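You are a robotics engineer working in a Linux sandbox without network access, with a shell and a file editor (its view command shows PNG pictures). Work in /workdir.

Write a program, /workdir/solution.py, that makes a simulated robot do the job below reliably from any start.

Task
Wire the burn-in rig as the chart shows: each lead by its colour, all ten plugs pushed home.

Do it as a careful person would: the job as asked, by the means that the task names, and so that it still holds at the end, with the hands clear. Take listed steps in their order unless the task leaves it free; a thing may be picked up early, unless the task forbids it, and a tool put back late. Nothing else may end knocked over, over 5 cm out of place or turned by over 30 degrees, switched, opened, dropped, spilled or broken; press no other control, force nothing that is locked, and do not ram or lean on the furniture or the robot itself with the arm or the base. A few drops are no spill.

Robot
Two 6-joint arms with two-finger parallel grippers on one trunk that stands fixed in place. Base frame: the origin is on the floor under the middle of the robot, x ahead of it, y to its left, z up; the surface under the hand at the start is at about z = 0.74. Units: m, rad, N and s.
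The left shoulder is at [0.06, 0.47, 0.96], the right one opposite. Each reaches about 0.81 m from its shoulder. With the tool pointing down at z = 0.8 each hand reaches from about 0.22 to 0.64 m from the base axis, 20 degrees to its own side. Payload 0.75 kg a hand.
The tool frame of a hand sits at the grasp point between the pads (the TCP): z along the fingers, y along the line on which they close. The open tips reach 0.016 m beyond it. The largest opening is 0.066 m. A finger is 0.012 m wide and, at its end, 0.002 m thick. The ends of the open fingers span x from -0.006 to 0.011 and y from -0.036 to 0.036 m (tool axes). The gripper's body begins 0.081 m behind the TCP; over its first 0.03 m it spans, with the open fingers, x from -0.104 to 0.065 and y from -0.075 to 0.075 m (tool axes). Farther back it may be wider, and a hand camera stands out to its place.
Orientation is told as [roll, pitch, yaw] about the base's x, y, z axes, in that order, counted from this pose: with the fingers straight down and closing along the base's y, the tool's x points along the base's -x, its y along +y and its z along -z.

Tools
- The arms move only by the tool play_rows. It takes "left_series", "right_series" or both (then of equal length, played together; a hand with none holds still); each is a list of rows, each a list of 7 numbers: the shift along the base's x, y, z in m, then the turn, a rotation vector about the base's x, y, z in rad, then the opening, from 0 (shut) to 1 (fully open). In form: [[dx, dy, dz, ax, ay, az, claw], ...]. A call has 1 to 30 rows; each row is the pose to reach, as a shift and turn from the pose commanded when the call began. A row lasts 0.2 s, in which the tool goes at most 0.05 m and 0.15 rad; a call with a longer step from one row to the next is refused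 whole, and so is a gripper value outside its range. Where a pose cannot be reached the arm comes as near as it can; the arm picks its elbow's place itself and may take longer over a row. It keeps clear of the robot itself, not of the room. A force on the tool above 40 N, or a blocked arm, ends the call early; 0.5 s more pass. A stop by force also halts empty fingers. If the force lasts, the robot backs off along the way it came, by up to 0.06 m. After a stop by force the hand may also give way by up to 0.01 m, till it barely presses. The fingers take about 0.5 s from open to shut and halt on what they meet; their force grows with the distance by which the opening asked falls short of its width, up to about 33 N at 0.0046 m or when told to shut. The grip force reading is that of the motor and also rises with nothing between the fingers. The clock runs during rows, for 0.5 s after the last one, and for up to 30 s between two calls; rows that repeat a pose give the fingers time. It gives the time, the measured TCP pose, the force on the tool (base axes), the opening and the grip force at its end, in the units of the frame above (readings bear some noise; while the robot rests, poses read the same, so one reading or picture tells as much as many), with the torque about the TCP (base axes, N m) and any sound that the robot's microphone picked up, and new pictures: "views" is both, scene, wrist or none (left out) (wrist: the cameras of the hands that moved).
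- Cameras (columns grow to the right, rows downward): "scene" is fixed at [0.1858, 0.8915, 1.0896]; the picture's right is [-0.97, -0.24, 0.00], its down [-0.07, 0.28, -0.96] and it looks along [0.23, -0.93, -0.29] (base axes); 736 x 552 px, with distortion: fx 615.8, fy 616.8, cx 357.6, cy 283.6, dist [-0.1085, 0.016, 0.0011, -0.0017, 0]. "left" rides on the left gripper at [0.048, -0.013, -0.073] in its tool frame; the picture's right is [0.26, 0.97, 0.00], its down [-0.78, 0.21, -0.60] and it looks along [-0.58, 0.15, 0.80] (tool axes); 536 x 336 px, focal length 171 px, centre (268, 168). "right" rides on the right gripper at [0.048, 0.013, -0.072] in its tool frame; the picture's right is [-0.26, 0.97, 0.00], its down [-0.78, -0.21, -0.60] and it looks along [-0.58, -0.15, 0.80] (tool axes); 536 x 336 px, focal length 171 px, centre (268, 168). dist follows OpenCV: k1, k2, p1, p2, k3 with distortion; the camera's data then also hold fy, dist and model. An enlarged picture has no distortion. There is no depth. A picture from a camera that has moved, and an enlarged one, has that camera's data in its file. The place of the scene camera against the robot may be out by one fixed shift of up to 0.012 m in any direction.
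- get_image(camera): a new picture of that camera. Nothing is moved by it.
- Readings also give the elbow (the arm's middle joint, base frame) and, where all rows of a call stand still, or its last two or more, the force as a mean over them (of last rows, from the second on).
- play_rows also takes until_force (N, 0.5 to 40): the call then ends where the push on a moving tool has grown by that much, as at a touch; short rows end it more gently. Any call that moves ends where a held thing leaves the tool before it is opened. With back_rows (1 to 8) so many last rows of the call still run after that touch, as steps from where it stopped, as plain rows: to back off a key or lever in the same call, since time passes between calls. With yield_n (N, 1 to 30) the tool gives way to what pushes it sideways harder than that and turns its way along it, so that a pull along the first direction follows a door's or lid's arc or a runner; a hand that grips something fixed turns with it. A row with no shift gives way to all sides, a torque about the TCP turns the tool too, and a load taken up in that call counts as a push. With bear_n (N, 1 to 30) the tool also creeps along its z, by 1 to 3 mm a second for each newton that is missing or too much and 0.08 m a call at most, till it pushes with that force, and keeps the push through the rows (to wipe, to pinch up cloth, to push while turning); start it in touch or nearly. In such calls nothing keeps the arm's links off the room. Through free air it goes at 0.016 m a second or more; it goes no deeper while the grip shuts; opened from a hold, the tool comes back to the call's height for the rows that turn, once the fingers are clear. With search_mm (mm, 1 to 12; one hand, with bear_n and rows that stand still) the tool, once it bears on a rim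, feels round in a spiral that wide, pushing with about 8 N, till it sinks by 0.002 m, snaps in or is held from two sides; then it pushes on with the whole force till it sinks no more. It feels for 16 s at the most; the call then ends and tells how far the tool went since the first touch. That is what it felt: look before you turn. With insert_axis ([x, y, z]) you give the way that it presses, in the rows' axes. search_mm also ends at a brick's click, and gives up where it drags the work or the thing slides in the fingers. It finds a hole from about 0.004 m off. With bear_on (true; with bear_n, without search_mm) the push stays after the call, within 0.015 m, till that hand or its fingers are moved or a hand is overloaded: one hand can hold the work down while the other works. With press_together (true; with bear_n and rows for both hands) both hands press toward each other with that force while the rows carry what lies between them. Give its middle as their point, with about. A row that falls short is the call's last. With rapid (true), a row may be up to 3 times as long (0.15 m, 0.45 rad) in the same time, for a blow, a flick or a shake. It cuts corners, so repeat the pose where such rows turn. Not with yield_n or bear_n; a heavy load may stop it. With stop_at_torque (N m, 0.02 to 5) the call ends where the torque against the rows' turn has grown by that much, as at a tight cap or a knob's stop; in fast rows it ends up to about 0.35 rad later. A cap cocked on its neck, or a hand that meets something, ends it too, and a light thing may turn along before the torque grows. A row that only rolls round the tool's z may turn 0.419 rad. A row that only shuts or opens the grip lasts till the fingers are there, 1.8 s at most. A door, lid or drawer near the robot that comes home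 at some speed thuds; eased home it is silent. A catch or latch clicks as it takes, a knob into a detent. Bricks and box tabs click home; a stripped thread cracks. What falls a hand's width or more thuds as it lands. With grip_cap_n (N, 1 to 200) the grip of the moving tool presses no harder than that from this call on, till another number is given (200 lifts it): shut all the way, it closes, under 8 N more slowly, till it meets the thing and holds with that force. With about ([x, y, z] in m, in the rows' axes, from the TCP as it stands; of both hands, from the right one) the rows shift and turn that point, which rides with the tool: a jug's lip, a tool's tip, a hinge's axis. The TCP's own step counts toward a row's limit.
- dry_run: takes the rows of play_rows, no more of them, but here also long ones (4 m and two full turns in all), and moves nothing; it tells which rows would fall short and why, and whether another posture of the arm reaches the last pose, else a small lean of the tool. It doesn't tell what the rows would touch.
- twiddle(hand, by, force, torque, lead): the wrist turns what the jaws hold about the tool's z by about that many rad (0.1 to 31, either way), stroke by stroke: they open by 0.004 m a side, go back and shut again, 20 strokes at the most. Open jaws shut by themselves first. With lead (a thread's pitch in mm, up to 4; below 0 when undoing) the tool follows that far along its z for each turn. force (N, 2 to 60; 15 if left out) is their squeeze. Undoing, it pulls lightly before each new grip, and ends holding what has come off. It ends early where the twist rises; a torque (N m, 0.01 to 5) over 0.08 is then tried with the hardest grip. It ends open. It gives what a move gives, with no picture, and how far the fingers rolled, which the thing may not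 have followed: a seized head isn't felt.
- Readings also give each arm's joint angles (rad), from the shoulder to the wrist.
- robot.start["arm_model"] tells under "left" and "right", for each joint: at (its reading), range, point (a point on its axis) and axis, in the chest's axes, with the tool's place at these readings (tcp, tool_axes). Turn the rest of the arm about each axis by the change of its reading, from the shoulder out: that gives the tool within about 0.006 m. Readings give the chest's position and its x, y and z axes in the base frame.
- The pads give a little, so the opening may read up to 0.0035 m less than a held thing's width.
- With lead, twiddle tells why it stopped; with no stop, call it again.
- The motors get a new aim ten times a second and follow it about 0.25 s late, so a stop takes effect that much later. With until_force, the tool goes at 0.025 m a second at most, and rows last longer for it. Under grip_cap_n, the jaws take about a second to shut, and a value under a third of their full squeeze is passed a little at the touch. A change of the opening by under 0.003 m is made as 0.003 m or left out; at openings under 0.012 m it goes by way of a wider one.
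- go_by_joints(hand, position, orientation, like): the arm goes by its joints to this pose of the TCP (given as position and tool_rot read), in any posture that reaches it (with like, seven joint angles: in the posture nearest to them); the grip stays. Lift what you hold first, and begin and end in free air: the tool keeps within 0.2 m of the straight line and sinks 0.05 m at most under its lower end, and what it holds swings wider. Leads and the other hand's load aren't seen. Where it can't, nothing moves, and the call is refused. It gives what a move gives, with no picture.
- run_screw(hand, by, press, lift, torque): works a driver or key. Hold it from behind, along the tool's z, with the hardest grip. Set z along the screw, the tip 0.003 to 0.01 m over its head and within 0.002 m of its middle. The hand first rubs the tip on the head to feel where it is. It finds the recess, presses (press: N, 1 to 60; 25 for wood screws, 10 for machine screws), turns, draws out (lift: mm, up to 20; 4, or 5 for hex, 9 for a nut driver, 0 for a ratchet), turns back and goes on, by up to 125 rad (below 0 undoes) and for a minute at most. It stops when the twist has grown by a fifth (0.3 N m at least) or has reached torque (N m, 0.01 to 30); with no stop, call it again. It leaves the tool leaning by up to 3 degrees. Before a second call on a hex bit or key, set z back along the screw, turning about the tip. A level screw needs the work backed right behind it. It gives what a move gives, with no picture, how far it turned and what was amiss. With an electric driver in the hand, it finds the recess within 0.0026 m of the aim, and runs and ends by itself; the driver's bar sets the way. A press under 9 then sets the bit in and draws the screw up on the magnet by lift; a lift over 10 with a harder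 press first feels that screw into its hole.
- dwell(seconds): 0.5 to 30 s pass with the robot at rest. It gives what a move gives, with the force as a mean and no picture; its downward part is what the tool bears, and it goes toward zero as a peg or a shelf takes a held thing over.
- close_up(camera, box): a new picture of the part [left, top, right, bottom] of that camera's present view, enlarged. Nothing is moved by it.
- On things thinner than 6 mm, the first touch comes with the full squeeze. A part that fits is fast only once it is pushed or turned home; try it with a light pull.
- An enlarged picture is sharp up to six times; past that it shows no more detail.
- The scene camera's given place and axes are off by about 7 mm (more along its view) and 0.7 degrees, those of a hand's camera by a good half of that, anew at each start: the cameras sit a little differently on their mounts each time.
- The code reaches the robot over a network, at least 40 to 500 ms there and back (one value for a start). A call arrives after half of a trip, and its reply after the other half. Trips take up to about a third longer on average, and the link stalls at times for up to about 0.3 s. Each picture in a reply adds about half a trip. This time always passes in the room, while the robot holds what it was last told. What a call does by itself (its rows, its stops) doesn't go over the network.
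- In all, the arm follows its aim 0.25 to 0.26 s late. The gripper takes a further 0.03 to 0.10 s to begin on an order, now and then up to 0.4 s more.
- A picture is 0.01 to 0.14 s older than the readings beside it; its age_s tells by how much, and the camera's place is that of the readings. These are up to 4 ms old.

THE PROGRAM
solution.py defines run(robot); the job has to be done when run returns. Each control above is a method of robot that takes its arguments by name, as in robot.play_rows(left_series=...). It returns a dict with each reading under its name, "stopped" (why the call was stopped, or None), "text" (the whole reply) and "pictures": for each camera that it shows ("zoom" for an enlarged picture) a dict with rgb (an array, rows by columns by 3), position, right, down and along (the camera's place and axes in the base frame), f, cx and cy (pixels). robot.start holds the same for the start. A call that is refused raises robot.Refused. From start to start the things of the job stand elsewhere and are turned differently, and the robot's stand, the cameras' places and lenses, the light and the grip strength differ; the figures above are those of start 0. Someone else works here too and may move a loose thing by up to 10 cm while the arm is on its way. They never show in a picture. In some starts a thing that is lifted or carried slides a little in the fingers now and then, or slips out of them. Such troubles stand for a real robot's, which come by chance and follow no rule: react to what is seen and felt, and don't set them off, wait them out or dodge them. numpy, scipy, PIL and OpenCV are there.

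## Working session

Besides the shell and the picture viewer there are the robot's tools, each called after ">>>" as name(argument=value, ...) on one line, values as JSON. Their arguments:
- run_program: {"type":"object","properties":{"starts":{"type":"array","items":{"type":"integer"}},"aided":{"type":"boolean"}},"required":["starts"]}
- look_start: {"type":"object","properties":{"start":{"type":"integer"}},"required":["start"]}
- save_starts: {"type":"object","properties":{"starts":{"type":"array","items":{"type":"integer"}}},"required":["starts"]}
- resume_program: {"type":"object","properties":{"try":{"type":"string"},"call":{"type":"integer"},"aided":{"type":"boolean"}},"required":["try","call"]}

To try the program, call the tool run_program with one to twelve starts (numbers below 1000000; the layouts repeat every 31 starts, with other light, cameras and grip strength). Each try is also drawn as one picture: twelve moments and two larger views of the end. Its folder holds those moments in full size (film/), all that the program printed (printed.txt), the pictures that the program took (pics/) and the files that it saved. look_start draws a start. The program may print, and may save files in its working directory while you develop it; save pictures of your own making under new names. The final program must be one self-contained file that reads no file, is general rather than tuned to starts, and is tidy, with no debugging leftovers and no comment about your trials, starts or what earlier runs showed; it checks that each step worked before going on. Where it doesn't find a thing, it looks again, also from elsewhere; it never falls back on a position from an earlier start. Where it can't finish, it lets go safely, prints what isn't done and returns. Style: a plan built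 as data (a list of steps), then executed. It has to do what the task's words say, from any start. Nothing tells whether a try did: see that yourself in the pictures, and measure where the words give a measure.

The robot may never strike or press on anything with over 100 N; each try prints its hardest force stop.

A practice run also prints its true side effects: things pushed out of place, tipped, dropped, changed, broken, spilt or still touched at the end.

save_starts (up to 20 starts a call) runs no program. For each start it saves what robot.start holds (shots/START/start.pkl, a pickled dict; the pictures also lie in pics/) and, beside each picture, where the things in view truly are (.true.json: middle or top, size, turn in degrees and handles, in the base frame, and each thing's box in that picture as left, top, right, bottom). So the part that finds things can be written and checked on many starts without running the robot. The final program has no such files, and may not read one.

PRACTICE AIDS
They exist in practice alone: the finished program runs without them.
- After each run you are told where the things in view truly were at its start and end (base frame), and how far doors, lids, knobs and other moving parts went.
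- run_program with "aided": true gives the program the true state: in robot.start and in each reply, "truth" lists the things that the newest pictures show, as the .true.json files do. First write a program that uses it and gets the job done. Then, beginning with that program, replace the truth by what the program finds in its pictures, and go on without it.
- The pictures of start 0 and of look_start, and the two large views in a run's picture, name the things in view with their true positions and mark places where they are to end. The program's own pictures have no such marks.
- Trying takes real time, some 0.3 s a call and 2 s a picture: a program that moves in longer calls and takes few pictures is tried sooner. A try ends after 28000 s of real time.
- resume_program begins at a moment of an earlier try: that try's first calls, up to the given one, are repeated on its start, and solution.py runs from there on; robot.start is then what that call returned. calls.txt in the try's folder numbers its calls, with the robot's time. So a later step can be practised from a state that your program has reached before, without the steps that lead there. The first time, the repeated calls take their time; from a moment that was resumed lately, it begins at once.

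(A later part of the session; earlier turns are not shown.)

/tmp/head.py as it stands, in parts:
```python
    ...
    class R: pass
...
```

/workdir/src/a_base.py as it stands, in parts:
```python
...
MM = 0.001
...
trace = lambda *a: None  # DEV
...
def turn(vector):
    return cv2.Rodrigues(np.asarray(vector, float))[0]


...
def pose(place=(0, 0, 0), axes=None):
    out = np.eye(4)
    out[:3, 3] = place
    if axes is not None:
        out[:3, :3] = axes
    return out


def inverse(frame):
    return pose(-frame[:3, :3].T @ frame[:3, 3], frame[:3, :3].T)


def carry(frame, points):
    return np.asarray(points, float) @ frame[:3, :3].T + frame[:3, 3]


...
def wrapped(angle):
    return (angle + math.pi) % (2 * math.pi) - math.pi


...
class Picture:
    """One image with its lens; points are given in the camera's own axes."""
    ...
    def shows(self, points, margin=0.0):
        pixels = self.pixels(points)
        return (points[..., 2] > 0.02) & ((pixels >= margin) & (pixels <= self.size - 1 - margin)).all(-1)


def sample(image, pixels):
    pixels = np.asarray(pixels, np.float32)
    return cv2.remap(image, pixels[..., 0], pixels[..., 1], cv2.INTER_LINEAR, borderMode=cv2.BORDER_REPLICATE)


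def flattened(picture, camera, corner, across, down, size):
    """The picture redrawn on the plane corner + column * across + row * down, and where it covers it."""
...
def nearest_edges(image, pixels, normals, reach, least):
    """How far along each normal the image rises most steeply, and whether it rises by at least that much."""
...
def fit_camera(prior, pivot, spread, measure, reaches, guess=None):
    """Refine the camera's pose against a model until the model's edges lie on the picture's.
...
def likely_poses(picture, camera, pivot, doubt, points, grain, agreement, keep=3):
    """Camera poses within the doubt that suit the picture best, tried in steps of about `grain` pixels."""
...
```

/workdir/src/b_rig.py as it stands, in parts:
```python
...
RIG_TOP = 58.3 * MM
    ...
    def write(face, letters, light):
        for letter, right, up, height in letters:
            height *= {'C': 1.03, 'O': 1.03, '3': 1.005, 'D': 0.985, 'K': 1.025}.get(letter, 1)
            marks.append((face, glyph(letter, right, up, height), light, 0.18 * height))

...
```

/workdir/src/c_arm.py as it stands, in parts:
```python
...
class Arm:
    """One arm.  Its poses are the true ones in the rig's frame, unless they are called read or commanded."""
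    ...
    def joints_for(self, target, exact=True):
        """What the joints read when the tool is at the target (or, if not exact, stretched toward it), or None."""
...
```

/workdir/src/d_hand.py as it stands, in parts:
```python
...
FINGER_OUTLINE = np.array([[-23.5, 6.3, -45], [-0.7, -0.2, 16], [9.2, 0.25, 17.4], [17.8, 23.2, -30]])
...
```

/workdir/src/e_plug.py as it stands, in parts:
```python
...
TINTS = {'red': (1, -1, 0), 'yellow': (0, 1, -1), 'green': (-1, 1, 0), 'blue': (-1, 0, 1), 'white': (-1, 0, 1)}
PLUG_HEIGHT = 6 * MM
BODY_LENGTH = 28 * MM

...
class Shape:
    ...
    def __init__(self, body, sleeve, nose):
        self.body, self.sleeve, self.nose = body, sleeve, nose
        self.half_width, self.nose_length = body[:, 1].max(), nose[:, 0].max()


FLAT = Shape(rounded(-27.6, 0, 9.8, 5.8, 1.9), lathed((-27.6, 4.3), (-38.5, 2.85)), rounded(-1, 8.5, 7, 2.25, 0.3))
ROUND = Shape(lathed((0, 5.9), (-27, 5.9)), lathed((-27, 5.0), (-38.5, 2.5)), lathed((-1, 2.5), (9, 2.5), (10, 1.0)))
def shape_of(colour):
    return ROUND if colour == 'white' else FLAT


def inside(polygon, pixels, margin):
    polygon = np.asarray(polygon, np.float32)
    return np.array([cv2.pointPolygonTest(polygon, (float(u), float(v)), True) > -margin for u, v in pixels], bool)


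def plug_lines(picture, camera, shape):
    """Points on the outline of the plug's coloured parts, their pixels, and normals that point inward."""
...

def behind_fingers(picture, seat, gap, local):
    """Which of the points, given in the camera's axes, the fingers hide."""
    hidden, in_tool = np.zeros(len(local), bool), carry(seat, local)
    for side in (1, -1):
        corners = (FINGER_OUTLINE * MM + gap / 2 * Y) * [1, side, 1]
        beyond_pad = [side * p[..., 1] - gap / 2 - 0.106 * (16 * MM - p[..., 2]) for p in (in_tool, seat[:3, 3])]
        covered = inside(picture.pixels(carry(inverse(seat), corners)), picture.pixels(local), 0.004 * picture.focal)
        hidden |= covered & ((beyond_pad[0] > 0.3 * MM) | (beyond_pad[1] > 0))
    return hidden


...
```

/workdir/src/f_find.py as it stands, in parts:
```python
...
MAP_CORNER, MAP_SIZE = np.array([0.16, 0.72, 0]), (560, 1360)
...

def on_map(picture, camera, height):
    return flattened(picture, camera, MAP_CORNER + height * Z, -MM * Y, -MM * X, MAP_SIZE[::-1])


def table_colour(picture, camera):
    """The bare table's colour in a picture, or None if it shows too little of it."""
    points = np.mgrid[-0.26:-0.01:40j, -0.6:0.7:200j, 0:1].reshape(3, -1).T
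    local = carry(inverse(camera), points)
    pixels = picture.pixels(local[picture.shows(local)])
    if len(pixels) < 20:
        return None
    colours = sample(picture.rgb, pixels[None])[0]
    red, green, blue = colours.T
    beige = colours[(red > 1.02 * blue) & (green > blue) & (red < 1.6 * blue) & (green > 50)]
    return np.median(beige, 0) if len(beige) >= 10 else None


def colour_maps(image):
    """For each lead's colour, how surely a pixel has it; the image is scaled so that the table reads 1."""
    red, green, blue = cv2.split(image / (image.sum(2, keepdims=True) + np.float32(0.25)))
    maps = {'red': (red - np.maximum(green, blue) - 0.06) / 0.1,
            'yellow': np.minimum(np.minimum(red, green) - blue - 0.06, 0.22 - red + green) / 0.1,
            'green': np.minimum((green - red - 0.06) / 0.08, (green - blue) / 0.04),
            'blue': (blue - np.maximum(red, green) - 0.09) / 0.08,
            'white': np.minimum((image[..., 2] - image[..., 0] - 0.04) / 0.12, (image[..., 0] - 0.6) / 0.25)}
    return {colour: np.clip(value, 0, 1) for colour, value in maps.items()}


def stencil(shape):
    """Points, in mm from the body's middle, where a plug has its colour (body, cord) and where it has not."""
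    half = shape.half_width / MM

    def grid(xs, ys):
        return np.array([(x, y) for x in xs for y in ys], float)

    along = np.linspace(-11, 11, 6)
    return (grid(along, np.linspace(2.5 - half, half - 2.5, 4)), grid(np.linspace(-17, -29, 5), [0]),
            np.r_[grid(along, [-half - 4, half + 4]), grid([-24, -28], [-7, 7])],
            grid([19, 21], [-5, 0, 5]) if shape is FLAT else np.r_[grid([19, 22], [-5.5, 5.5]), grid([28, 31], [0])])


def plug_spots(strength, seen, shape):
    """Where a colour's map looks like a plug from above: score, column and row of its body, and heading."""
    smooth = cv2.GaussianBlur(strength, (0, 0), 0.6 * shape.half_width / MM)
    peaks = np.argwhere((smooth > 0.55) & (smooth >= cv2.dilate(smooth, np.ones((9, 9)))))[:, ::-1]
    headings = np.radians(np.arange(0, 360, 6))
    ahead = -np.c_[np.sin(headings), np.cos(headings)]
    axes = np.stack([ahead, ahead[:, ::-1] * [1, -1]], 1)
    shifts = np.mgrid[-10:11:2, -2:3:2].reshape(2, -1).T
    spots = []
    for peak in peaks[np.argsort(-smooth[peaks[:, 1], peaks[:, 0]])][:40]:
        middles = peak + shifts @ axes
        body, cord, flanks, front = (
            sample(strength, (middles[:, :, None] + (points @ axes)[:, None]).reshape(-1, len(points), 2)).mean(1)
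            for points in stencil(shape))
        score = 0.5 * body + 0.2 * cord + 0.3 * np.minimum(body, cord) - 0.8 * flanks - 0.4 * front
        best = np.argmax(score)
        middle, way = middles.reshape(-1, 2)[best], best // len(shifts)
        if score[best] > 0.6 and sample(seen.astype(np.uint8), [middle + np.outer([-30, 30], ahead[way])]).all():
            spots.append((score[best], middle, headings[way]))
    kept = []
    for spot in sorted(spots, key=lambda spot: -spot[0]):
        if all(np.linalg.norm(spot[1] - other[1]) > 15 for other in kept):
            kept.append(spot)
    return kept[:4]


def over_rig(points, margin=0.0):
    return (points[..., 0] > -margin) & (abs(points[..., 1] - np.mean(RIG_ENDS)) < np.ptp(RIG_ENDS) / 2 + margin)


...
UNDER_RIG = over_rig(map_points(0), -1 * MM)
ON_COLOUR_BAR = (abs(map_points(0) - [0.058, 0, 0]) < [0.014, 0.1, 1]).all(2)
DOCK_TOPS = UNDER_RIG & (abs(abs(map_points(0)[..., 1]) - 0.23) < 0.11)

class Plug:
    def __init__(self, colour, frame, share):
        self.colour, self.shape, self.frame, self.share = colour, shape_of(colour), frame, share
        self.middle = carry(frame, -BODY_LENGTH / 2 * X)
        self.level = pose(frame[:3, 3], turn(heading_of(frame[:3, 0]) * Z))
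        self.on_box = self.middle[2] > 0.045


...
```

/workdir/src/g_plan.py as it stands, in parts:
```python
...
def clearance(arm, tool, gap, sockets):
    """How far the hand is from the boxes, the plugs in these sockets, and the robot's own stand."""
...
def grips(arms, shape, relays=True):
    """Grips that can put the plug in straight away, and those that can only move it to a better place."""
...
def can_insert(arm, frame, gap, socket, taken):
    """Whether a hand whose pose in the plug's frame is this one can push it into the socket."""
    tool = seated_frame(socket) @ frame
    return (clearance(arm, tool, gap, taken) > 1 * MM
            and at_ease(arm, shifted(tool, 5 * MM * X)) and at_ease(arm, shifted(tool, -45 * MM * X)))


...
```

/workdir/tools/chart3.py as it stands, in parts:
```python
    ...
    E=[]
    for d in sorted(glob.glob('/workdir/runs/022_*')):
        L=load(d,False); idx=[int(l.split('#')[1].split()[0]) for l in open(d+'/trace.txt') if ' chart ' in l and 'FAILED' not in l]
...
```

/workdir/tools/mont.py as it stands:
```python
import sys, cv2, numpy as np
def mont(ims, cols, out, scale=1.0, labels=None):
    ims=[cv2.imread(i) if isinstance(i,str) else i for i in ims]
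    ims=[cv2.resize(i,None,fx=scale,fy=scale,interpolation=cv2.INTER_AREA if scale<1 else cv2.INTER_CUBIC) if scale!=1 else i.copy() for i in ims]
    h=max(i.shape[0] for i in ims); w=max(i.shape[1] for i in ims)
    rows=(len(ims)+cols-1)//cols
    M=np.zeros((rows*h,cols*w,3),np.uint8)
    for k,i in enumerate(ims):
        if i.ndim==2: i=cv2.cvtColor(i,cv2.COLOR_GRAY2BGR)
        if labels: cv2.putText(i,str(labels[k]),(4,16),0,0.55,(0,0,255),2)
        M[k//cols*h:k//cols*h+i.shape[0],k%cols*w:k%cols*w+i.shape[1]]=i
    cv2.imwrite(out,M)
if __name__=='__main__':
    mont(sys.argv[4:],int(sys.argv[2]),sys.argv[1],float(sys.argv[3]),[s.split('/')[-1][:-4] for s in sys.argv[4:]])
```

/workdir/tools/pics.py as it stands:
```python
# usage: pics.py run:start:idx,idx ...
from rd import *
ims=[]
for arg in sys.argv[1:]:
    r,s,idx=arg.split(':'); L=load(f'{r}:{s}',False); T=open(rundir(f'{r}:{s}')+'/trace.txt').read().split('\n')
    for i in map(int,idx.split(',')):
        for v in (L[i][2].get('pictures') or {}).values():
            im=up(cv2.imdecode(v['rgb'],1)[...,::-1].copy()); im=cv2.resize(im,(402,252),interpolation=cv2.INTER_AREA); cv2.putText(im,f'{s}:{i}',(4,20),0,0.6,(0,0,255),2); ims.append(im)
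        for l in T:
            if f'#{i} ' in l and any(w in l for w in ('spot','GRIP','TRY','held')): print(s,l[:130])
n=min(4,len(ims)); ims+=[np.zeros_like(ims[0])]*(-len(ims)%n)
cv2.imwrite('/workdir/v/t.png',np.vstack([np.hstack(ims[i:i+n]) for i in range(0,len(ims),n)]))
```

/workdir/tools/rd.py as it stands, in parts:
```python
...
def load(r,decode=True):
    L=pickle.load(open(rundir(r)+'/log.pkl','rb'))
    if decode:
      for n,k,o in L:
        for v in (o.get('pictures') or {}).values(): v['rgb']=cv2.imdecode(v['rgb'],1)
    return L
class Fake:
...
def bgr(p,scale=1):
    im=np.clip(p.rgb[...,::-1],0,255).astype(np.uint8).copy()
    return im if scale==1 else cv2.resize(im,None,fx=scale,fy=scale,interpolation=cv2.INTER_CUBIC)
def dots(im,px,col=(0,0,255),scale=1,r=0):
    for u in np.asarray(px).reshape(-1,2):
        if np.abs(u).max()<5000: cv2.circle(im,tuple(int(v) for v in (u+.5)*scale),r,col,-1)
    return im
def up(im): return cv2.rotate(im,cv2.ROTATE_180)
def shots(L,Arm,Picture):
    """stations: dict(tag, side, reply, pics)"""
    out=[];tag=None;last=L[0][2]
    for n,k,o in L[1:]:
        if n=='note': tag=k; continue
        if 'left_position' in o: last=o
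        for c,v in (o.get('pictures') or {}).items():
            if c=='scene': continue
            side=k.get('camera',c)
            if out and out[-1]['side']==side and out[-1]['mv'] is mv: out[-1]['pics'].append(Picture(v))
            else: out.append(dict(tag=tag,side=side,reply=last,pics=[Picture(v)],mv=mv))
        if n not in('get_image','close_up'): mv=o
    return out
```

```bash
cd /workdir && grep -E -B4 "INSERT FAILED" runs/022_start{11,13,18,19,6}/trace.txt | grep -v -E "push|PROBE|STOP|near|sight" | cut -c15-170 | head -70; grep -v -E "spot|sight|label|REACH|held|PROBE|near|push|chart" runs/022_start11/trace.txt | cut -c1-150 | grep -A14 "TRY yellow SOURCE 1" | head -30
```

```text
11/trace.txt- 194 #119 lowered [ 1.2 0.1 5.8 2.4 -5.6 0.7]
11/trace.txt- 196 #119 gripped 10.30
11/trace.txt- 200 #131 held 0.86 [ -1.3 0. -2. -40.9 463. -160.2]
11/trace.txt: 200 #131 INSERT FAILED 10.30

11/trace.txt- 235 #146 lowered [-0.4 0.5 2.2 1.3 3.8 3.9]
11/trace.txt- 237 #146 gripped 10.70
11/trace.txt- 240 #158 held 0.81 [ 0.6 -0. -2.5 -18.3 365.5 -146.2]
11/trace.txt: 240 #158 INSERT FAILED 10.70

13/trace.txt- 464 #329 held 0.99 [-0.9 0.2 -0.3 7. 2.4 2.6]
13/trace.txt- 467 #333 held 0.99 [ 0. -0. -0. 1.8 -1. -0.3]
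13/trace.txt: 467 #333 INSERT FAILED 18.90

18/trace.txt- 447 #280 held 0.83 [ 2.3 -0.3 -3.1 -0. -26.8 3.7]
18/trace.txt- 450 #284 held 0.84 [-1.3 0.2 0.5 -0. -6.1 0.5]
18/trace.txt: 450 #284 INSERT FAILED 10.50

18/trace.txt- 693 #429 no snap [-8.5 0. -2.1 14.8 -6.7 1.3]
18/trace.txt- 693 #450 held 0.88 [ 0. 0.1 0.5 2.2 -66.6 -17.4]
18/trace.txt: 696 #450 INSERT FAILED 10.50

18/trace.txt- 801 #507 lowered [-0.8 -0.6 0.3 -8.5 4.4 0.7]
18/trace.txt- 803 #507 gripped 10.50
18/trace.txt- 808 #517 held 0.85 [ 0.2 -0.3 -2. 0. 18.3 10.3]
18/trace.txt: 808 #517 INSERT FAILED 10.50

18/trace.txt- 841 #527 lowered [ 3.8 0.3 0.5 -5. -16.9 -1.8]
18/trace.txt- 843 #527 gripped 10.50
18/trace.txt- 849 #541 held 0.91 [ 0.2 -0.1 -1.6 0. -3.6 9.6]
18/trace.txt: 849 #541 INSERT FAILED 10.50

18/trace.txt- 883 #552 lowered [ 2.2 -2.5 0.8 -4.9 -9.8 -3.3]
18/trace.txt- 885 #552 gripped 10.50
18/trace.txt- 889 #565 held 0.85 [ 0. -0.1 -1.3 0. 8.5 14.2]
18/trace.txt: 889 #565 INSERT FAILED 10.50

18/trace.txt- 923 #576 lowered [ 1.1 -2.5 0.7 -3. -8.8 -3.4]
18/trace.txt- 925 #576 gripped 10.50
18/trace.txt- 928 #589 held 0.81 [-0.2 -0.1 -1.6 0. 21.1 10.7]
18/trace.txt: 928 #589 INSERT FAILED 10.50

19/trace.txt- 280 #185 no snap [ 7.8 -5.4 5.7 -17.1 -31.2 3.8]
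19/trace.txt- 280 #206 held 0.87 [ -9.4 4.5 -4.1 0. -31.8 46.2]
19/trace.txt: 282 #208 INSERT FAILED 0.00

19/trace.txt- 435 #325 no snap [ -8.7 -1.2 -3.1 -22.4 -6.9 -0.2]
19/trace.txt- 435 #345 held 0.80 [-0.3 0.1 -0.4 -0. 73.7 -8.4]
19/trace.txt: 437 #345 INSERT FAILED 10.60

19/trace.txt- 607 #480 no snap [ 1.5 -0.3 1.7 2.8 3.1 -6.2]
19/trace.txt- 607 #497 held 0.80 [-5.9 -0.1 0.1 -0. -4.8 -4.2]
19/trace.txt: 609 #497 INSERT FAILED 10.60

19/trace.txt- 966 #760 lowered [-0.8 -1.5 1.4 -2.6 2.7 0.2]
19/trace.txt- 968 #760 gripped 18.90
19/trace.txt- 972 #770 held 1.15 [ 0.1 0.1 -0.5 1.5 -15.8 -5. ]
19/trace.txt: 972 #770 INSERT FAILED 18.90

19/trace.txt-1055 #842 held 1.06 [-0.1 0. 0.1 1.5 -3.1 0.4]
19/trace.txt-1056 #845 held 0.98 [ 0.1 0.3 0. 1.6 0.8 12.3]
19/trace.txt:1056 #845 INSERT FAILED 18.90

19/trace.txt-1083 #856 lowered [ -2. -3. 1.6 -11.2 7.5 -4.6]
19/trace.txt-1084 #856 gripped 18.90
19/trace.txt-1089 #865 held 0.90 [ 0.6 0. -0.8 4.4 -19. -11.7]
19/trace.txt:1089 #865 INSERT FAILED 18.90

6/trace.txt- 526 #393 lowered [-2.1 1.4 1.3 5.1 5.6 1.5]
6/trace.txt- 528 #393 gripped 11.20
 426 #273 TRY yellow SOURCE 1
 433 #298 GRIP [ -28.4 -196.7 5.3] -57.19 (right relay 21.00 0.40 0 0 12.00) 9.10 ([-62.1 -54.9 6. ] -45.00)
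 447 #300 lowered [ 0.2 0.2 0.7 -2.1 -5.2 -1.3]
 449 #300 gripped 18.90
 462 #300 laid 18.90 [-0.4 -0.5 -2. -2.9 -1. 0.7]
 465 #300 TRY yellow SOURCE 1
 488 #336 GRIP [-37.8 -90.8 5.9] -40.31 (right relay 38.00 0.00 0 0 12.00) 12.18 ([-62.1 -54.9 6. ] -45.00)
 492 #338 NOT PICKED False
 492 #338 TRY yellow SOURCE 1
 495 #340 GRIP [-37.7 -91.4 5.5] -39.97 (right relay 38.00 0.00 3.14 0 12.00) 12.97 ([-62.1 -54.9 6. ] -45.00)
 505 #343 NOT PICKED False
 505 #343 TRY yellow SOURCE 1
 534 #360 GRIP [-38. -90.6 6. ] -40.15 (right relay 50.00 0.00 0 0 12.00) 13.50 ([-62.1 -54.9 6. ] -45.00)
 538 #362 NOT PICKED False
 538 #362 TRY yellow SOURCE 1
 561 #378 GRIP [-37.9 -90.4 6. ] -40.13 (right relay 50.00 0.00 3.14 0 12.00) 14.29 ([-62.1 -54.9 6. ] -45.00)
 571 #381 NOT PICKED False
 571 #381 TRY yellow SOURCE 1
 580 #384 GRIP [-37.8 -91.2 5.6] -39.98 (right relay 38.00 0.00 0 0 12.00) 17.18 ([-62.1 -54.9 6. ] -45.00)
 584 #386 NOT PICKED False
 584 #386 TRY yellow SOURCE 1
 607 #402 GRIP [-38.2 -90.8 6. ] -40.19 (right relay 38.00 0.00 3.14 0 12.00) 17.97 ([-62.1 -54.9 6. ] -45.00)
 617 #405 NOT PICKED False
 617 #405 TRY yellow SOURCE 1
 698 #454 FAILED plug the yellow lead into SOURCE 1
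 698 #454 TRY red DOCK A
 706 #457 GRIP [-124.5 347.2 5.7] 82.98 (left direct 14.00 0.45 0 0 12.00) 0.08 False
 717 #459 lowered [-1. 0.9 1.2 -2.6 1. 2.5]
 718 #459 gripped 18.90
 744 #471 HEARD snap
```

```bash
cd /workdir/tools && cat >> rd.py <<'E'
def arms_at(L,i):
    from c_arm import Arm
    st=dict(L[0][2]); st['pictures']={k:dict(v,rgb=cv2.imdecode(v['rgb'],1) if v['rgb'].ndim<3 else v['rgb']) for k,v in st['pictures'].items()}
    A=[Arm(Fake(st),s) for s in ('left','right')]
    for n,k,o in L[:i+1]:
        if 'state' in o:
            for a in A: a.base=o['state']['base']
    return A
E
cat > dbg1.py <<'E'
from rd import *
from g_plan import *
L=load('22:3',False); A=arms_at(L,202)
for x,y,h in ((-194,163,130),(-182,178,125),(-150,163,130),(-120,163,160),(-120,163,180),(-150,300,130)):
  frame=pose([x*MM,y*MM,6*MM],turn(np.radians(h)*Z)); print(x,y,h)
  for g in grips(A,FLAT,False):
    if g.back==0.014 and g.info[-1]>11 and g.info[3] in (0.45,0.27):
        j=g.arm.joints_for(frame@g.frame)
        print('  ',g.info[0],g.info[3],'room %.0f'%(clearance(g.arm,frame@g.frame,g.opening,())*1000),j,can_insert(g.arm,g.frame,g.width+0.009,'DOCK B',()))
print(A[0].limits)
E
python dbg1.py; python pics.py 22:3:246,265,268,399 22:11:336,338,343 22:12:647,650,716 22:18:517,541 >/dev/null
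```

```text
-194 163 130
   left 0.45 room 52 None True
   left 0.27 room 44 None True
   right 0.45 room 52 [ 1.07  1.08  0.87  0.48  1.07 -1.4 ] False
   right 0.27 room 44 None False
-182 178 125
   left 0.45 room 57 None True
   left 0.27 room 51 None True
   right 0.45 room 57 None False
   right 0.27 room 51 None False
-150 163 130
   left 0.45 room 21 None True
   left 0.27 room 29 None True
   right 0.45 room 21 None False
   right 0.27 room 29 None False
-120 163 160
   left 0.45 room 4 [ 0.8   0.98  1.07  0.19  1.51 -2.74] True
   left 0.27 room 20 [ 0.84  0.84  1.3   0.13  1.24 -2.72] True
   right 0.45 room 4 None False
   right 0.27 room 20 None False
-120 163 180
   left 0.45 room 9 [ 0.75  0.91  1.22  0.3   1.37 -2.51] True
   left 0.27 room 21 [ 0.8   0.8   1.38  0.21  1.16 -2.45] True
   right 0.45 room 9 None False
   right 0.27 room 21 None False
-150 300 130
   left 0.45 room 21 None True
   left 0.27 room 29 None True
   right 0.45 room 21 None False
   right 0.27 room 29 None False
[[-3.05  3.05]
 [-1.82  1.22]
 [ 0.03  3.11]
 [-3.05  3.05]
 [-1.83  2.2 ]
 [-3.05  3.05]]
```

View /workdir/v/t.png

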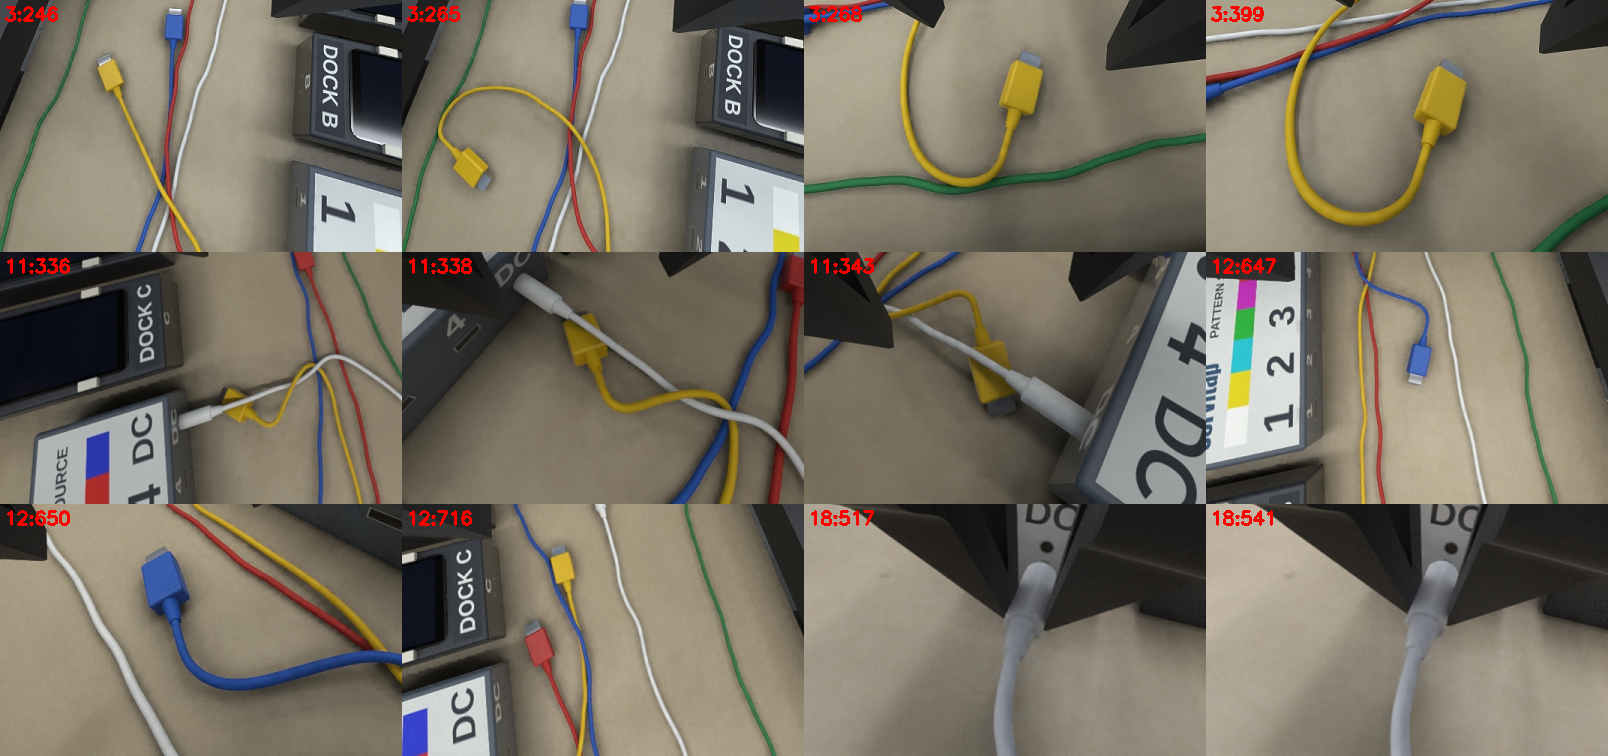

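```bash
cd /workdir/tools && cat > relay.py <<'E'
import sys,glob,re,numpy as np
np.set_printoptions(precision=0,suppress=True)
out=[]
for d in sorted(sum([glob.glob('/workdir/runs/%03d_*'%int(r)) for r in sys.argv[1:]],[])):
    pend=None; laid=False
    for l in open(d+'/trace.txt'):
        w=l.split()[2:]
        if w[0]=='TRY': job=' '.join(w[1:])
        if w[0]=='laid': laid=float(w[1])>1
        if w[0] in('GRIP',):
            m=re.findall(r'\[([^\]]*)\] (-?[\d.]+)',l); p=[np.r_[np.array(a.split(),float)[:2],float(b)] for a,b in m]
            if pend and laid and pend[0]==job: out.append((d[-11:],job,*pend[1:],p[0],'direct' in l))
            pend=(job,p[0],p[1],float(l.split('(')[1].split()[2])) if len(p)>1 else None; laid=False
wr=lambda a:(a+180)%360-180
E=[]
for d,job,a,b,back,c,ok in out:
    root=a[:2]-200*np.array([np.cos(np.radians(a[2])),np.sin(np.radians(a[2]))]); v=b[:2]-root; h=np.degrees(np.arctan2(v[1],v[0]))
    E.append((wr(b[2]-a[2]),wr(h-a[2]),np.linalg.norm(v)-200,wr(c[2]-a[2]),np.linalg.norm(c[:2]-b[:2])))
    print(d[-11:].replace('_start',':').ljust(7),job[:1],a,'move',b[:2]-a[:2],'turn %4.0f chord %4.0f stretch %4.0f -> turn %4.0f moved %3.0f'%E[-1],int(back),'ok' if ok else '')
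E=np.array(E); K=(abs(E[:,0])<150)&(E[:,4]<120); np.set_printoptions(precision=2)
c=np.linalg.lstsq(E[K,:2],E[K,3],rcond=None)[0]; print(c,np.median(abs(E[K,:2]@c-E[K,3])),np.median(abs(E[K,0]-E[K,3])))
E
python relay.py 15 22 | cut -c1-140
```

```text
/015:0  y [-12. 364.  89.] move [-108. -125.] turn    1 chord   55 stretch  -71 -> turn    1 moved  41 38 ok
/015:0  y [ -23. -144. -104.] move [-49.  70.] turn   14 chord  -24 stretch  -42 -> turn  -15 moved  80 38 
/015:0  y [ -90. -151. -119.] move [-18.  32.] turn   29 chord  -10 stretch  -17 -> turn    3 moved  29 14 
/015:0  y [-118. -147. -116.] move [10. 43.] turn   26 chord   -4 stretch  -42 -> turn   -9 moved  24 14 
/015:0  y [-123. -124. -125.] move [15. 35.] turn   35 chord   -3 stretch  -37 -> turn   -3 moved  37 14 
/015:0  y [-131. -118. -128.] move [23. 29.] turn   38 chord   -0 stretch  -37 -> turn    1 moved  32 14 
/015:0  y [-127. -115. -127.] move [19. 26.] turn   37 chord   -0 stretch  -32 -> turn   -2 moved  37 14 
/015:0  y [-132. -117. -129.] move [24. 28.] turn   39 chord    1 stretch  -37 -> turn    2 moved  26 14 
/015:0  y [-120. -112. -128.] move [36. 23.] turn   38 chord    5 stretch  -39 -> turn   15 moved  50 14 
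/015:0  y [-100. -137. -113.] move [ 4. 33.] turn   23 chord   -3 stretch  -32 -> turn    1 moved  27 14 
/015:0  r [-171. -257.  -91.] move [-21. 198.] turn    1 chord  -85 stretch -175 -> turn    5 moved   6 38 ok
/015:0  g [-11. -37. -16.] move [ -47. -113.] turn   16 chord  -33 stretch   22 -> turn   -6 moved  14 38 ok
/015:0  g [-232. -300.  -42.] move [38. 21.] turn   -3 chord   11 stretch   19 -> turn    1 moved   3 14 ok
/015:0  y [-115. -128. -114.] move [ 7. 39.] turn   24 chord   -3 stretch  -38 -> turn    2 moved  34 14 ok
/015:0  y [-116. -122. -111.] move [ 8. 33.] turn   21 chord   -2 stretch  -34 -> turn    0 moved  37 14 ok
/015:1  y [ -10. -262.  -86.] move [-132.  247.] turn   86 chord -115 stretch  -72 -> turn   69 moved  21 38 ok
/015:1  w [-30. 404.  82.] move [-42.   0.] turn    8 chord   12 stretch   -2 -> turn   12 moved   6 14 ok
/015:1  b [-18.  46. -23.] move [-44. -56.] turn  -22 chord  -21 stretch   -6 -> turn  -29 moved   2 7 ok
/015:1  r [-215. -178.  -88.] move [ 47. -16.] turn   -2 chord   12 stretch   22 -> turn   -2 moved   3 14 ok
/015:1  g [-234.  195.   51.] move [100. -65.] turn   -6 chord  -29 stretch   44 -> turn  -10 moved   2 7 ok
/015:2  b [ -9. 127.  89.] move [-53. -27.] turn  -44 chord   17 stretch  -20 -> turn   10 moved  37 38 ok
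/015:2  y [ -46. -154.  -94.] move [-74.  20.] turn    4 chord  -22 stretch    1 -> turn    9 moved   3 14 ok
/015:2  g [-212.  171.   72.] move [68. -7.] turn   18 chord  -17 stretch   24 -> turn    2 moved   6 21 ok
/015:2  g [-12. -33.  -3.] move [-46. -12.] turn    3 chord   -5 stretch  -45 -> turn   -4 moved   3 38 ok
/015:2  w [-222.  331.   98.] move [54. 13.] turn   -8 chord  -15 stretch   13 -> turn  -10 moved   5 21 ok
015:26  y [-19. 343.  88.] move [-53.  16.] turn    2 chord   14 stretch   20 -> turn   -1 moved   2 38 ok
015:26  y [ -19. -150.  -66.] move [-87.  45.] turn   66 chord  -26 stretch  -62 -> turn   35 moved  23 38 
015:26  y [-113. -127.  -31.] move [ 7. 52.] turn   31 chord   15 stretch  -14 -> turn   11 moved  20 14 ok
015:26  b [-109.  211.   87.] move [ 13. -47.] turn    3 chord   -6 stretch  -45 -> turn   -2 moved   6 7 ok
015:26  r [-155. -207.  -74.] move [47. 58.] turn  -16 chord   21 stretch  -32 -> turn   14 moved  14 14 ok
015:26  r [-208.  382.   94.] move [88. 37.] turn   -4 chord  -22 stretch   48 -> turn  -14 moved   5 38 ok
015:26  g [-219. -342.  -87.] move [99. 28.] turn   -3 chord   30 stretch    3 -> turn    7 moved   6 38 ok
015:26  g [-220.  244.   82.] move [ 126. -154.] turn  -82 chord  -66 stretch  -41 -> turn  -80 moved   3 38 ok
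015:30  r [  -9. -132.  -75.] move [-54. 107.] turn   30 chord  -17 stretch -113 -> turn   40 moved   7 38 ok
015:30  r [-56. -28. -36.] move [-78.  18.] turn   -9 chord  -14 stretch  -70 -> turn   -2 moved  31 38 ok
015:30  y [ -9. 211.  68.] move [-147. -107.] turn   22 chord   65 stretch  -95 -> turn -139 moved 402 38 
015:30  g [-229.  266.   96.] move [ 145. -132.] turn   -6 chord  -68 stretch  -58 -> turn  -47 moved  14 14 ok
/015:4  y [-81. -89. -99.] move [-99.  30.] turn    9 chord  -29 stretch   12 -> turn  -12 moved  19 38 ok
/015:4  g [-206.  345.   88.] move [   2. -136.] turn    2 chord   -5 stretch -136 -> turn  -34 moved  29 14 
/015:4  g [-189.  234.   54.] move [ -5. -74.] turn   -9 chord  -16 stretch  -58 -> turn  -38 moved  11 14 ok
/015:7  y [ -77. -217.  -86.] move [ 3. 87.] turn   41 chord    4 stretch  -86 -> turn   53 moved   7 14 ok
/015:7  g [-246.  262.  111.] move [90. 37.] turn  -21 chord  -26 stretch   25 -> turn  -22 moved   2 21 ok
/015:7  g [ -77. -127.   15.] move [-29.  -8.] turn  -15 chord   -0 stretch  -30 -> turn  -19 moved   2 14 ok
/015:8  y [ -11. -130.  -84.] move [-95. 114.] turn   84 chord  -47 stretch  -87 -> turn   59 moved  32 50 ok
/015:8  b [-114.  311.   98.] move [ 42. -12.] turn   -8 chord  -13 stretch  -13 -> turn  -15 moved   4 14 ok
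/015:8  b [ -37. -180.  -84.] move [-47. -14.] turn   -6 chord  -13 stretch   14 -> turn  -18 moved  13 14 ok
/015:8  r [-218. -252.  -96.] move [50. 13.] turn    6 chord   15 stretch  -12 -> turn    8 moved  10 21 ok
/015:8  g [-241. -335.  -96.] move [73. 21.] turn    6 chord   22 stretch  -14 -> turn    0 moved  10 38 ok
/015:9  y [-15. 201.  89.] move [-115.  -21.] turn  -89 chord   33 stretch   10 -> turn  -66 moved  12 38 ok
/015:9  b [-21. 263.  82.] move [-51. 111.] turn    8 chord   12 stretch  110 -> turn   16 moved   4 38 ok
/015:9  y [ -10. -197.  -84.] move [-108.  167.] turn   84 chord  -76 stretch -108 -> turn   84 moved   2 50 ok
/015:9  w [-127.  276.   88.] move [-29.  38.] turn    2 chord    7 stretch   39 -> turn    7 moved  10 21 
/015:9  w [-165.  318.   96.] move [ 9. 41.] turn   -6 chord   -3 stretch   40 -> turn   -4 moved   2 7 ok
/015:9  g [-215. -288.  -91.] move [47. 19.] turn    1 chord   15 stretch  -14 -> turn    5 moved   2 14 ok
/015:9  g [-216.  287.   90.] move [130. -52.] turn  -45 chord  -41 stretch   -4 -> turn  -46 moved   1 14 ok
022:11  y [-25. 294.  86.] move [-47. -10.] turn    4 chord   14 stretch   -8 -> turn    2 moved   2 38 ok
022:11  y [ -28. -197.  -57.] move [-34. 142.] turn   12 chord   38 stretch -121 -> turn   17 moved  43 21 
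022:12  b [-10. 152.  87.] move [-62. -78.] turn    3 chord   26 stretch  -69 -> turn   22 moved  28 38 ok
022:12  r [ -28. -126.  -76.] move [-140.   68.] turn  -14 chord  -50 stretch  -43 -> turn  -59 moved  21 21 
022:13  w [  -5. -365.  -83.] move [-103.   66.] turn   -7 chord  -38 stretch  -46 -> turn  -34 moved  20 7 ok
022:13  b [-30. 195.  96.] move [ -78. -106.] turn   -6 chord   41 stretch  -64 -> turn   33 moved  37 38 ok
022:13  g [-208.  269.   90.] move [  52. -105.] turn    0 chord  -29 stretch  -91 -> turn  -18 moved  14 14 ok
022:13  g [-222. -355.  -67.] move [64. 30.] turn   22 chord   20 stretch    9 -> turn   28 moved   4 7 ok
022:16  b [-12. 226.  87.] move [ -60. -137.] turn    3 chord   41 stretch -122 -> turn   39 moved  19 38 
022:16  b [-76. 108. 125.] move [  4. -34.] turn  -35 chord    5 stretch  -29 -> turn    0 moved  27 14 ok
022:16  y [-15. 369.  77.] move [-57. -25.] turn   13 chord   17 stretch  -30 -> turn   14 moved   3 38 ok
022:16  r [-221. -172.  -95.] move [89. 23.] turn    5 chord   27 stretch  -10 -> turn   14 moved   7 38 ok
022:16  g [-234. -283.  -89.] move [54. 14.] turn   -1 chord   16 stretch   -5 -> turn   -2 moved   3 38 ok
022:17  b [-39. 199.  88.] move [-33. -20.] turn    2 chord   10 stretch  -19 -> turn   17 moved   9 14 ok
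022:18  y [ -58. -203.  -92.] move [-146.   24.] turn    2 chord  -39 stretch   33 -> turn   -3 moved   3 14 ok
022:18  y [-11. 225.  62.] move [-52. -20.] turn  -17 chord   13 stretch  -37 -> turn   21 moved  23 38 ok
022:18  g [-249. -358.  -74.] move [21. 29.] turn  -16 chord    9 stretch  -19 -> turn    0 moved   6 14 ok
022:19  y [-33. 216.  78.] move [-39.  -7.] turn   12 chord   11 stretch  -12 -> turn   11 moved   3 14 ok
022:19  y [ -94. -227.  -79.] move [ 8. 37.] turn   34 chord    5 stretch  -35 -> turn   22 moved   4 14 ok
022:19  g [-238.  311.   90.] move [70.  3.] turn    0 chord  -19 stretch   15 -> turn   -4 moved   4 38 ok
/022:3  r [ -20. -102.  -77.] move [-52.  58.] turn  -13 chord  -16 stretch  -63 -> turn  -23 moved   3 7 ok
/022:3  y [-35. 247.  88.] move [-133.  -83.] turn    2 chord   49 stretch  -28 -> turn   37 moved  20 14 
/022:3  y [-182.  178.  125.] move [  2. -29.] turn  -35 chord    5 stretch  -24 -> turn    5 moved  20 14 
/022:3  y [-194.  163.  130.] move [ 14. -29.] turn  -40 chord    3 stretch  -31 -> turn    1 moved  26 14 
/022:3  y [-200.  150.  132.] move [ 20. -30.] turn  -42 chord    2 stretch  -36 -> turn -153 moved  88 14 
/022:6  y [-28. 303.  89.] move [-44.  86.] turn    1 chord    9 stretch   89 -> turn    1 moved   2 38 ok
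/022:6  y [ -12. -123.  -55.] move [-154.  258.] turn   55 chord  169 stretch  -98 -> turn   56 moved   3 38 ok
[0.74 0.22] 10.361299845300548 11.949999999999989
```

```bash
cd /workdir && cp -r src cache/src_022 && python - <<'E'
p='src/e_plug.py'; t=open(p).read()
a=t.index('def behind_fingers')
t=t[:a]+'''def table_colour(picture, camera):
    """The bare table's colour in a picture, or None if it shows too little of it."""
    points = np.mgrid[-0.26:-0.01:40j, -0.6:0.7:200j, 0:1].reshape(3, -1).T
    local = carry(inverse(camera), points)
    pixels = picture.pixels(local[picture.shows(local)])
    if len(pixels) < 20:
        return None
    colours = sample(picture.rgb, pixels[None])[0]
    red, green, blue = colours.T
    beige = colours[(red > 1.02 * blue) & (green > blue) & (red < 1.6 * blue) & (green > 50)]
    return np.median(beige, 0) if len(beige) >= 10 else None


def colour_maps(image):
    """For each lead's colour, how surely a pixel has it; the image is scaled so that the table reads 1."""
    red, green, blue = cv2.split(image / (image.sum(2, keepdims=True) + np.float32(0.25)))
    maps = {'red': (red - np.maximum(green, blue) - 0.06) / 0.1,
            'yellow': np.minimum(np.minimum(red, green) - blue - 0.06, 0.22 - red + green) / 0.1,
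            'green': np.minimum((green - red - 0.06) / 0.08, (green - blue) / 0.04),
            'blue': (blue - np.maximum(red, green) - 0.09) / 0.08,
            'white': np.minimum((image[..., 2] - image[..., 0] - 0.04) / 0.12, (image[..., 0] - 0.6) / 0.25)}
    return {colour: np.clip(value, 0, 1) for colour, value in maps.items()}


class View:
    """A hand's picture, with where it was taken from and what the fingers and the leads cover in it."""

    def __init__(self, arm, picture):
        self.picture, self.camera, self.seat, self.gap = picture, arm.camera, arm.seat, arm.gap
        table = table_colour(picture, self.camera)
        self.table = arm.table = arm.table if table is None else table
        self.maps = colour_maps(picture.rgb / self.table)

    def behind_fingers(self, local):
        """Which of the points, given in the camera's axes, the fingers hide."""
        picture, seat = self.picture, self.seat
        hidden, in_tool = np.zeros(len(local), bool), carry(seat, local)
        for side in (1, -1):
            outline = picture.pixels(carry(inverse(seat), (FINGER_OUTLINE * MM + self.gap / 2 * Y) * [1, side, 1]))
            beyond_pad = [side * p[..., 1] - self.gap / 2 - 0.106 * (16 * MM - p[..., 2]) for p in (in_tool, seat[:3, 3])]
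            covered = inside(outline, picture.pixels(local), 0.004 * picture.focal)
            hidden |= covered & ((beyond_pad[0] > 0.3 * MM) | (beyond_pad[1] > 0))
        return hidden

    def fit_plug(self, colour, guess, doubt):
        """The plug's frame near the guessed one, and the share of its visible outline that agrees.

        The doubt is taken in the plug's axes, about the middle of its body.
        """
        picture, shape, camera = self.picture, shape_of(colour), inverse(guess) @ self.camera
        image = cv2.GaussianBlur(picture.rgb @ np.float32(np.array(TINTS[colour]) * 150 / self.table), (0, 0), 0.8)
        others = np.max([strength for other, strength in self.maps.items() if other != colour], 0) - self.maps[colour]
        scale, full = picture.focal / np.linalg.norm(camera[:3, 3] - MIDDLE), max(12.0, 0.4 * np.percentile(image, 99.7))

        def outline(camera):
            points, pixels, normals = plug_lines(picture, camera, shape)
            local = carry(inverse(camera), points)
            kept = picture.shows(local, 3) & ~self.behind_fingers(local)
            return points[kept], pixels[kept], normals[kept]

        def agreement(pixels, blur):
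            smooth = cv2.GaussianBlur(image, (0, 0), blur)
            rise = sample(smooth, pixels + 2 * blur * inward) - sample(smooth, pixels - 2 * blur * inward)
            return np.clip(rise / full, -1, 1).mean(1)

        def measure(camera, reach):
            points, pixels, normals = outline(camera)
            if len(points):
                offsets, found = nearest_edges(image, pixels, normals, max(1.5, reach * scale), 0.12 * full)
                yield picture, points[found], normals[found], offsets[found], np.full(found.sum(), 0.5)

        points, _, inward = outline(camera)
        if len(points) < 25:
            return guess, 0.0
        likely = likely_poses(picture, camera, MIDDLE, doubt, points, max(0.8, 0.8 * MM * scale), agreement, 1)[0]
        camera, _, agreeing = fit_camera(camera, MIDDLE, np.linalg.inv(doubt), measure,
                                         np.array([3, 2, 1.3, 0.8, 0.5, 0.4]) * MM, likely)
        _, pixels, normals = outline(camera)
        crossed = (sample(others, [pixels + MM * scale * normals]) > 0.5).sum() if len(pixels) else 0
        return self.camera @ inverse(camera), min(1.0, agreeing / max(25, 0.7 * len(pixels), len(pixels) - crossed))
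'''
t=t.replace("BODY_LENGTH = 28 * MM","MIDDLE = -14 * MM * X")
t=t.replace("        self.half_width, self.nose_length = body[:, 1].max(), nose[:, 0].max()","        self.half_width, self.half_height, self.nose_length = body[:, 1].max(), body[:, 2].max(), nose[:, 0].max()")
open(p,'w').write(t)

p='src/f_find.py'; t=open(p).read()
a=t.index('def table_colour'); b=t.index('def stencil'); t=t[:a]+t[b:]
a=t.index('class Plug:')
t=t[:a]+'''def attitude(heading, pitch=0.0, roll=0.0):
    """A plug's axes; with a pitch above 0 its nose is down."""
    return turn(heading * Z) @ turn(pitch * Y) @ turn(roll * X)


def plug_frame(middle, axes):
    return pose(middle - axes @ MIDDLE, axes)


class Plug:
    """A plug as seen from the eye, above the floor that it lies on.  Slight tilts are taken for none."""

    def __init__(self, colour, frame, share, floor, eye):
        self.colour, self.shape, self.frame, self.share = colour, shape_of(colour), frame, share
        self.floor, self.eye, self.middle = floor, eye, carry(frame, MIDDLE)
        self.heading, pitch, roll = Rotation.from_matrix(frame[:3, :3]).as_euler('ZYX')
        roll = wrapped(2 * roll) / 2 if self.shape is FLAT else 0.0
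        self.pitch, self.roll = (angle if abs(angle) > 0.13 else 0.0 for angle in (pitch, roll))


def fit_lying_plug(view, rough, slack):
    """The plug near a rough one: lying flat if that suits the picture, else tilted by its cord or on its side.

    The slack, in mm, is how far off its place and its height may be.
    """
    shape, fits = rough.shape, []
    rolls = (0.0, 0.55, -0.55, math.pi / 2) if shape is FLAT else (0.0,)
    for index, (pitch, roll) in enumerate([(0.0, 0.0), *itertools.product((0.1, 0.42, 0.75), rolls)]):
        axes, ray = attitude(rough.heading, pitch, roll), rough.middle - rough.eye
        height = rough.floor - ((np.r_[shape.body, shape.nose] - MIDDLE) @ axes[2]).min()
        guess = plug_frame(rough.middle + ray * (height - rough.middle[2]) / ray[2], axes)
        tilt = 0.15 if index else 0.025 * slack[1]
        doubt = np.diag(np.square([0, 0, 0, tilt if shape is FLAT else 0.001, tilt, 0.12]))
        doubt[:3, :3] = axes.T @ np.diag(np.square(np.array(slack)[[0, 0, 1]] * MM)) @ axes
        frame, share = view.fit_plug(rough.colour, guess, doubt)
        fits.append(Plug(rough.colour, frame, share - 0.05 * (index > 0), rough.floor, view.camera[:3, 3]))
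        if fits[-1].share > 0.88:
            break
    return max(fits, key=lambda plug: plug.share)


def table_maps(view, floor=0.0):
    """Each colour's map of the table, or of the boxes' tops if that is the floor, and which cells the view covers."""
    image, seen = flattened(view.picture, view.camera, MAP_CORNER + (floor + PLUG_HEIGHT) * Z, -MM * Y, -MM * X,
                            MAP_SIZE[::-1])
    maps = colour_maps(image / view.table)
    for colour, strength in maps.items():
        strength *= ~UNDER_RIG if not floor else DOCK_TOPS if colour == 'white' else UNDER_RIG & ~ON_COLOUR_BAR
    return maps, seen


def find_plugs(view, colours, floor=0.0, slack=(3, 0.5)):
    """The plugs of these colours that lie on the table, or on the boxes if their tops are the floor."""
    maps, seen = table_maps(view, floor)
    plugs = []
    for colour in colours:
        for score, (column, row), heading in plug_spots(maps[colour], seen, {shape_of(colour), ROUND}):
            middle = MAP_CORNER + [-row * MM, -column * MM, floor + PLUG_HEIGHT]
            rough = Plug(colour, plug_frame(middle, attitude(heading)), score, floor, view.camera[:3, 3])
            plug = fit_lying_plug(view, rough, slack)
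            trace('spot', colour, score, plug.share, plug.frame[:3, 3] / MM, math.degrees(heading), plug.pitch, plug.roll)  # DEV
            if plug.share + score > (1.56 if colour == 'white' else 1.4):
                plugs.append(plug)
    return plugs
'''
a=t.index('def on_map'); b=t.index('def stencil'); t=t[:a]+t[b:]
a=t.index('def plug_spots'); b=t.index('def over_rig')
t=t[:a]+'''def plug_spots(strength, seen, shapes):
    """Where a colour's map looks like one of the shapes from above: score, column and row of the body, and heading."""
    headings = np.radians(np.arange(0, 360, 6))
    ahead = -np.c_[np.sin(headings), np.cos(headings)]
    axes = np.stack([ahead, ahead[:, ::-1] * [1, -1]], 1)
    shifts = np.mgrid[-10:11:2, -2:3:2].reshape(2, -1).T
    spots = []
    for shape in shapes:
        smooth = cv2.GaussianBlur(strength, (0, 0), 0.6 * shape.half_width / MM)
        peaks = np.argwhere((smooth > 0.55) & (smooth >= cv2.dilate(smooth, np.ones((9, 9)))))[:, ::-1]
        for peak in peaks[np.argsort(-smooth[peaks[:, 1], peaks[:, 0]])][:40]:
            middles = peak + shifts @ axes
            body, cord, flanks, front = (
                sample(strength, (middles[:, :, None] + (points @ axes)[:, None]).reshape(-1, len(points), 2)).mean(1)
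                for points in stencil(shape))
            score = 0.5 * body + 0.2 * cord + 0.3 * np.minimum(body, cord) - 0.8 * flanks - 0.4 * front
            best = np.argmax(score)
            middle, way = middles.reshape(-1, 2)[best], best // len(shifts)
            if score[best] > 0.55 and sample(np.uint8(seen), [middle + np.outer([-30, 30], ahead[way])]).all():
                spots.append((score[best], middle, headings[way]))
    kept = []
    for spot in sorted(spots, key=lambda spot: -spot[0]):
        if all(np.linalg.norm(spot[1] - other[1]) > 20 for other in kept):
            kept.append(spot)
    return kept[:4]


'''+t[b:]
open(p,'w').write(t)
E
cat > tools/mkclose.py <<'E'
from rd import *
import re
out=[];far=[]
for d in sorted(glob.glob('/workdir/runs/015_*')+glob.glob('/workdir/runs/022_*')):
    L=load(d,False); T=open(d+'/trace.txt').read().split('\n'); g=None
    for l in T:
        w=l.split()[2:]
        if not w: continue
        i=int(l.split('#')[1].split()[0])
        if w[0]=='TRY': col=w[1]; g=None
        if w[0]=='GRIP':
            m=re.findall(r'\[([^\]]*)\] (-?[\d.]+)',l)[0]; g=(np.array(m[0].split(),float)/1000,np.radians(float(m[1])),i)
        if g and (w[0]=='lowered' or l.endswith('NOT PICKED False')):
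            if i!=g[2] and 'zoom' in L[i][2]['pictures']: out.append((d[-11:].split('/')[-1].replace('_start',':'),i,col,g[0],g[1],w[0]=='lowered',L[i][2]['pictures']['zoom'],L[i][2]['state']))
            g=None
    for i,(n,k,o) in enumerate(L):
        if n=='close_up' and 'state' in o and 0.36<o['state']['camera'][2,3]<0.47 and o['state']['tool'][2,2]<-0.95 and i>10: far.append((d[-11:].split('/')[-1].replace('_start',':'),i,o['pictures']['zoom'],o['state']))
pickle.dump(out,open('/workdir/cache/close.pkl','wb')); pickle.dump(far[::1],open('/workdir/cache/far.pkl','wb')); print(len(out),sum(not o[5] for o in out),len(far))
E
cat > tools/tclose.py <<'E'
from rd import *
from f_find import *
import time,types
D=pickle.load(open('/workdir/cache/close.pkl','rb')); R=[]; t=time.time()
for tag,i,col,p,h,ok,v,st in D:
    view=View(types.SimpleNamespace(**st),Picture(dict(v,rgb=cv2.imdecode(v['rgb'],1))))
    fl=RIG_TOP*(p[2]>0.045); rough=Plug(col,pose(p,attitude(h)),1,fl,p+0.4*Z)
    q=fit_lying_plug(view,rough,(4,2))
    im=bgr(view.picture); px=plug_lines(view.picture,inverse(q.frame)@view.camera,q.shape)[1]; dots(im,px,(255,0,255))
    dots(im,view.picture.pixels(carry(inverse(view.camera)@q.frame,q.shape.nose[::3])),(0,255,255))
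    c=np.clip(view.picture.pixels(carry(inverse(view.camera),rough.middle)).astype(int),[100,100],[436,236]); im=up(im[c[1]-100:c[1]+100,c[0]-100:c[0]+100])
    cv2.putText(im,f'{tag[1:]}:{i}',(2,12),0,0.45,(0,0,255),1); cv2.putText(im,'%.2f p%.2f r%.2f z%.0f'%(q.share,q.pitch,q.roll,q.middle[2]*1000),(2,194),0,0.45,(0,0,0),1)
    R.append((tag,i,ok,q.share,q.pitch,q.roll,im))
print(time.time()-t); pickle.dump(R,open('/workdir/cache/close_res.pkl','wb'))
S=np.array([r[3] for r in R]); ok=np.array([r[2] for r in R])
print(np.histogram(S[ok],np.arange(0,1.11,0.1))[0],np.histogram(S[~ok],np.arange(0,1.11,0.1))[0],sum(bool(r[4] or r[5]) for r in R if r[2]))
def sheet(Q,name):
    ims=[r[-1] for r in Q][:40]; ims+=[ims[0]*0]*(-len(ims)%8); cv2.imwrite(name,np.vstack([np.hstack(ims[i:i+8]) for i in range(0,len(ims),8)]))
Q=[r for r in R if not r[2]]; sheet(Q[::1+len(Q)//41],'/workdir/v/t.png'); sheet([r for r in R if r[2] and (r[4] or r[5] or r[3]<0.75)],'/workdir/v/t2.png')
E
cd tools; python mkclose.py; python tclose.py
```

```text
603 139 2278
61.54060459136963
[  0   0   0   0   0   0   0   7  10 399  48] [ 0  0  0  0  1  1  5 12 13 89 18] 89
```

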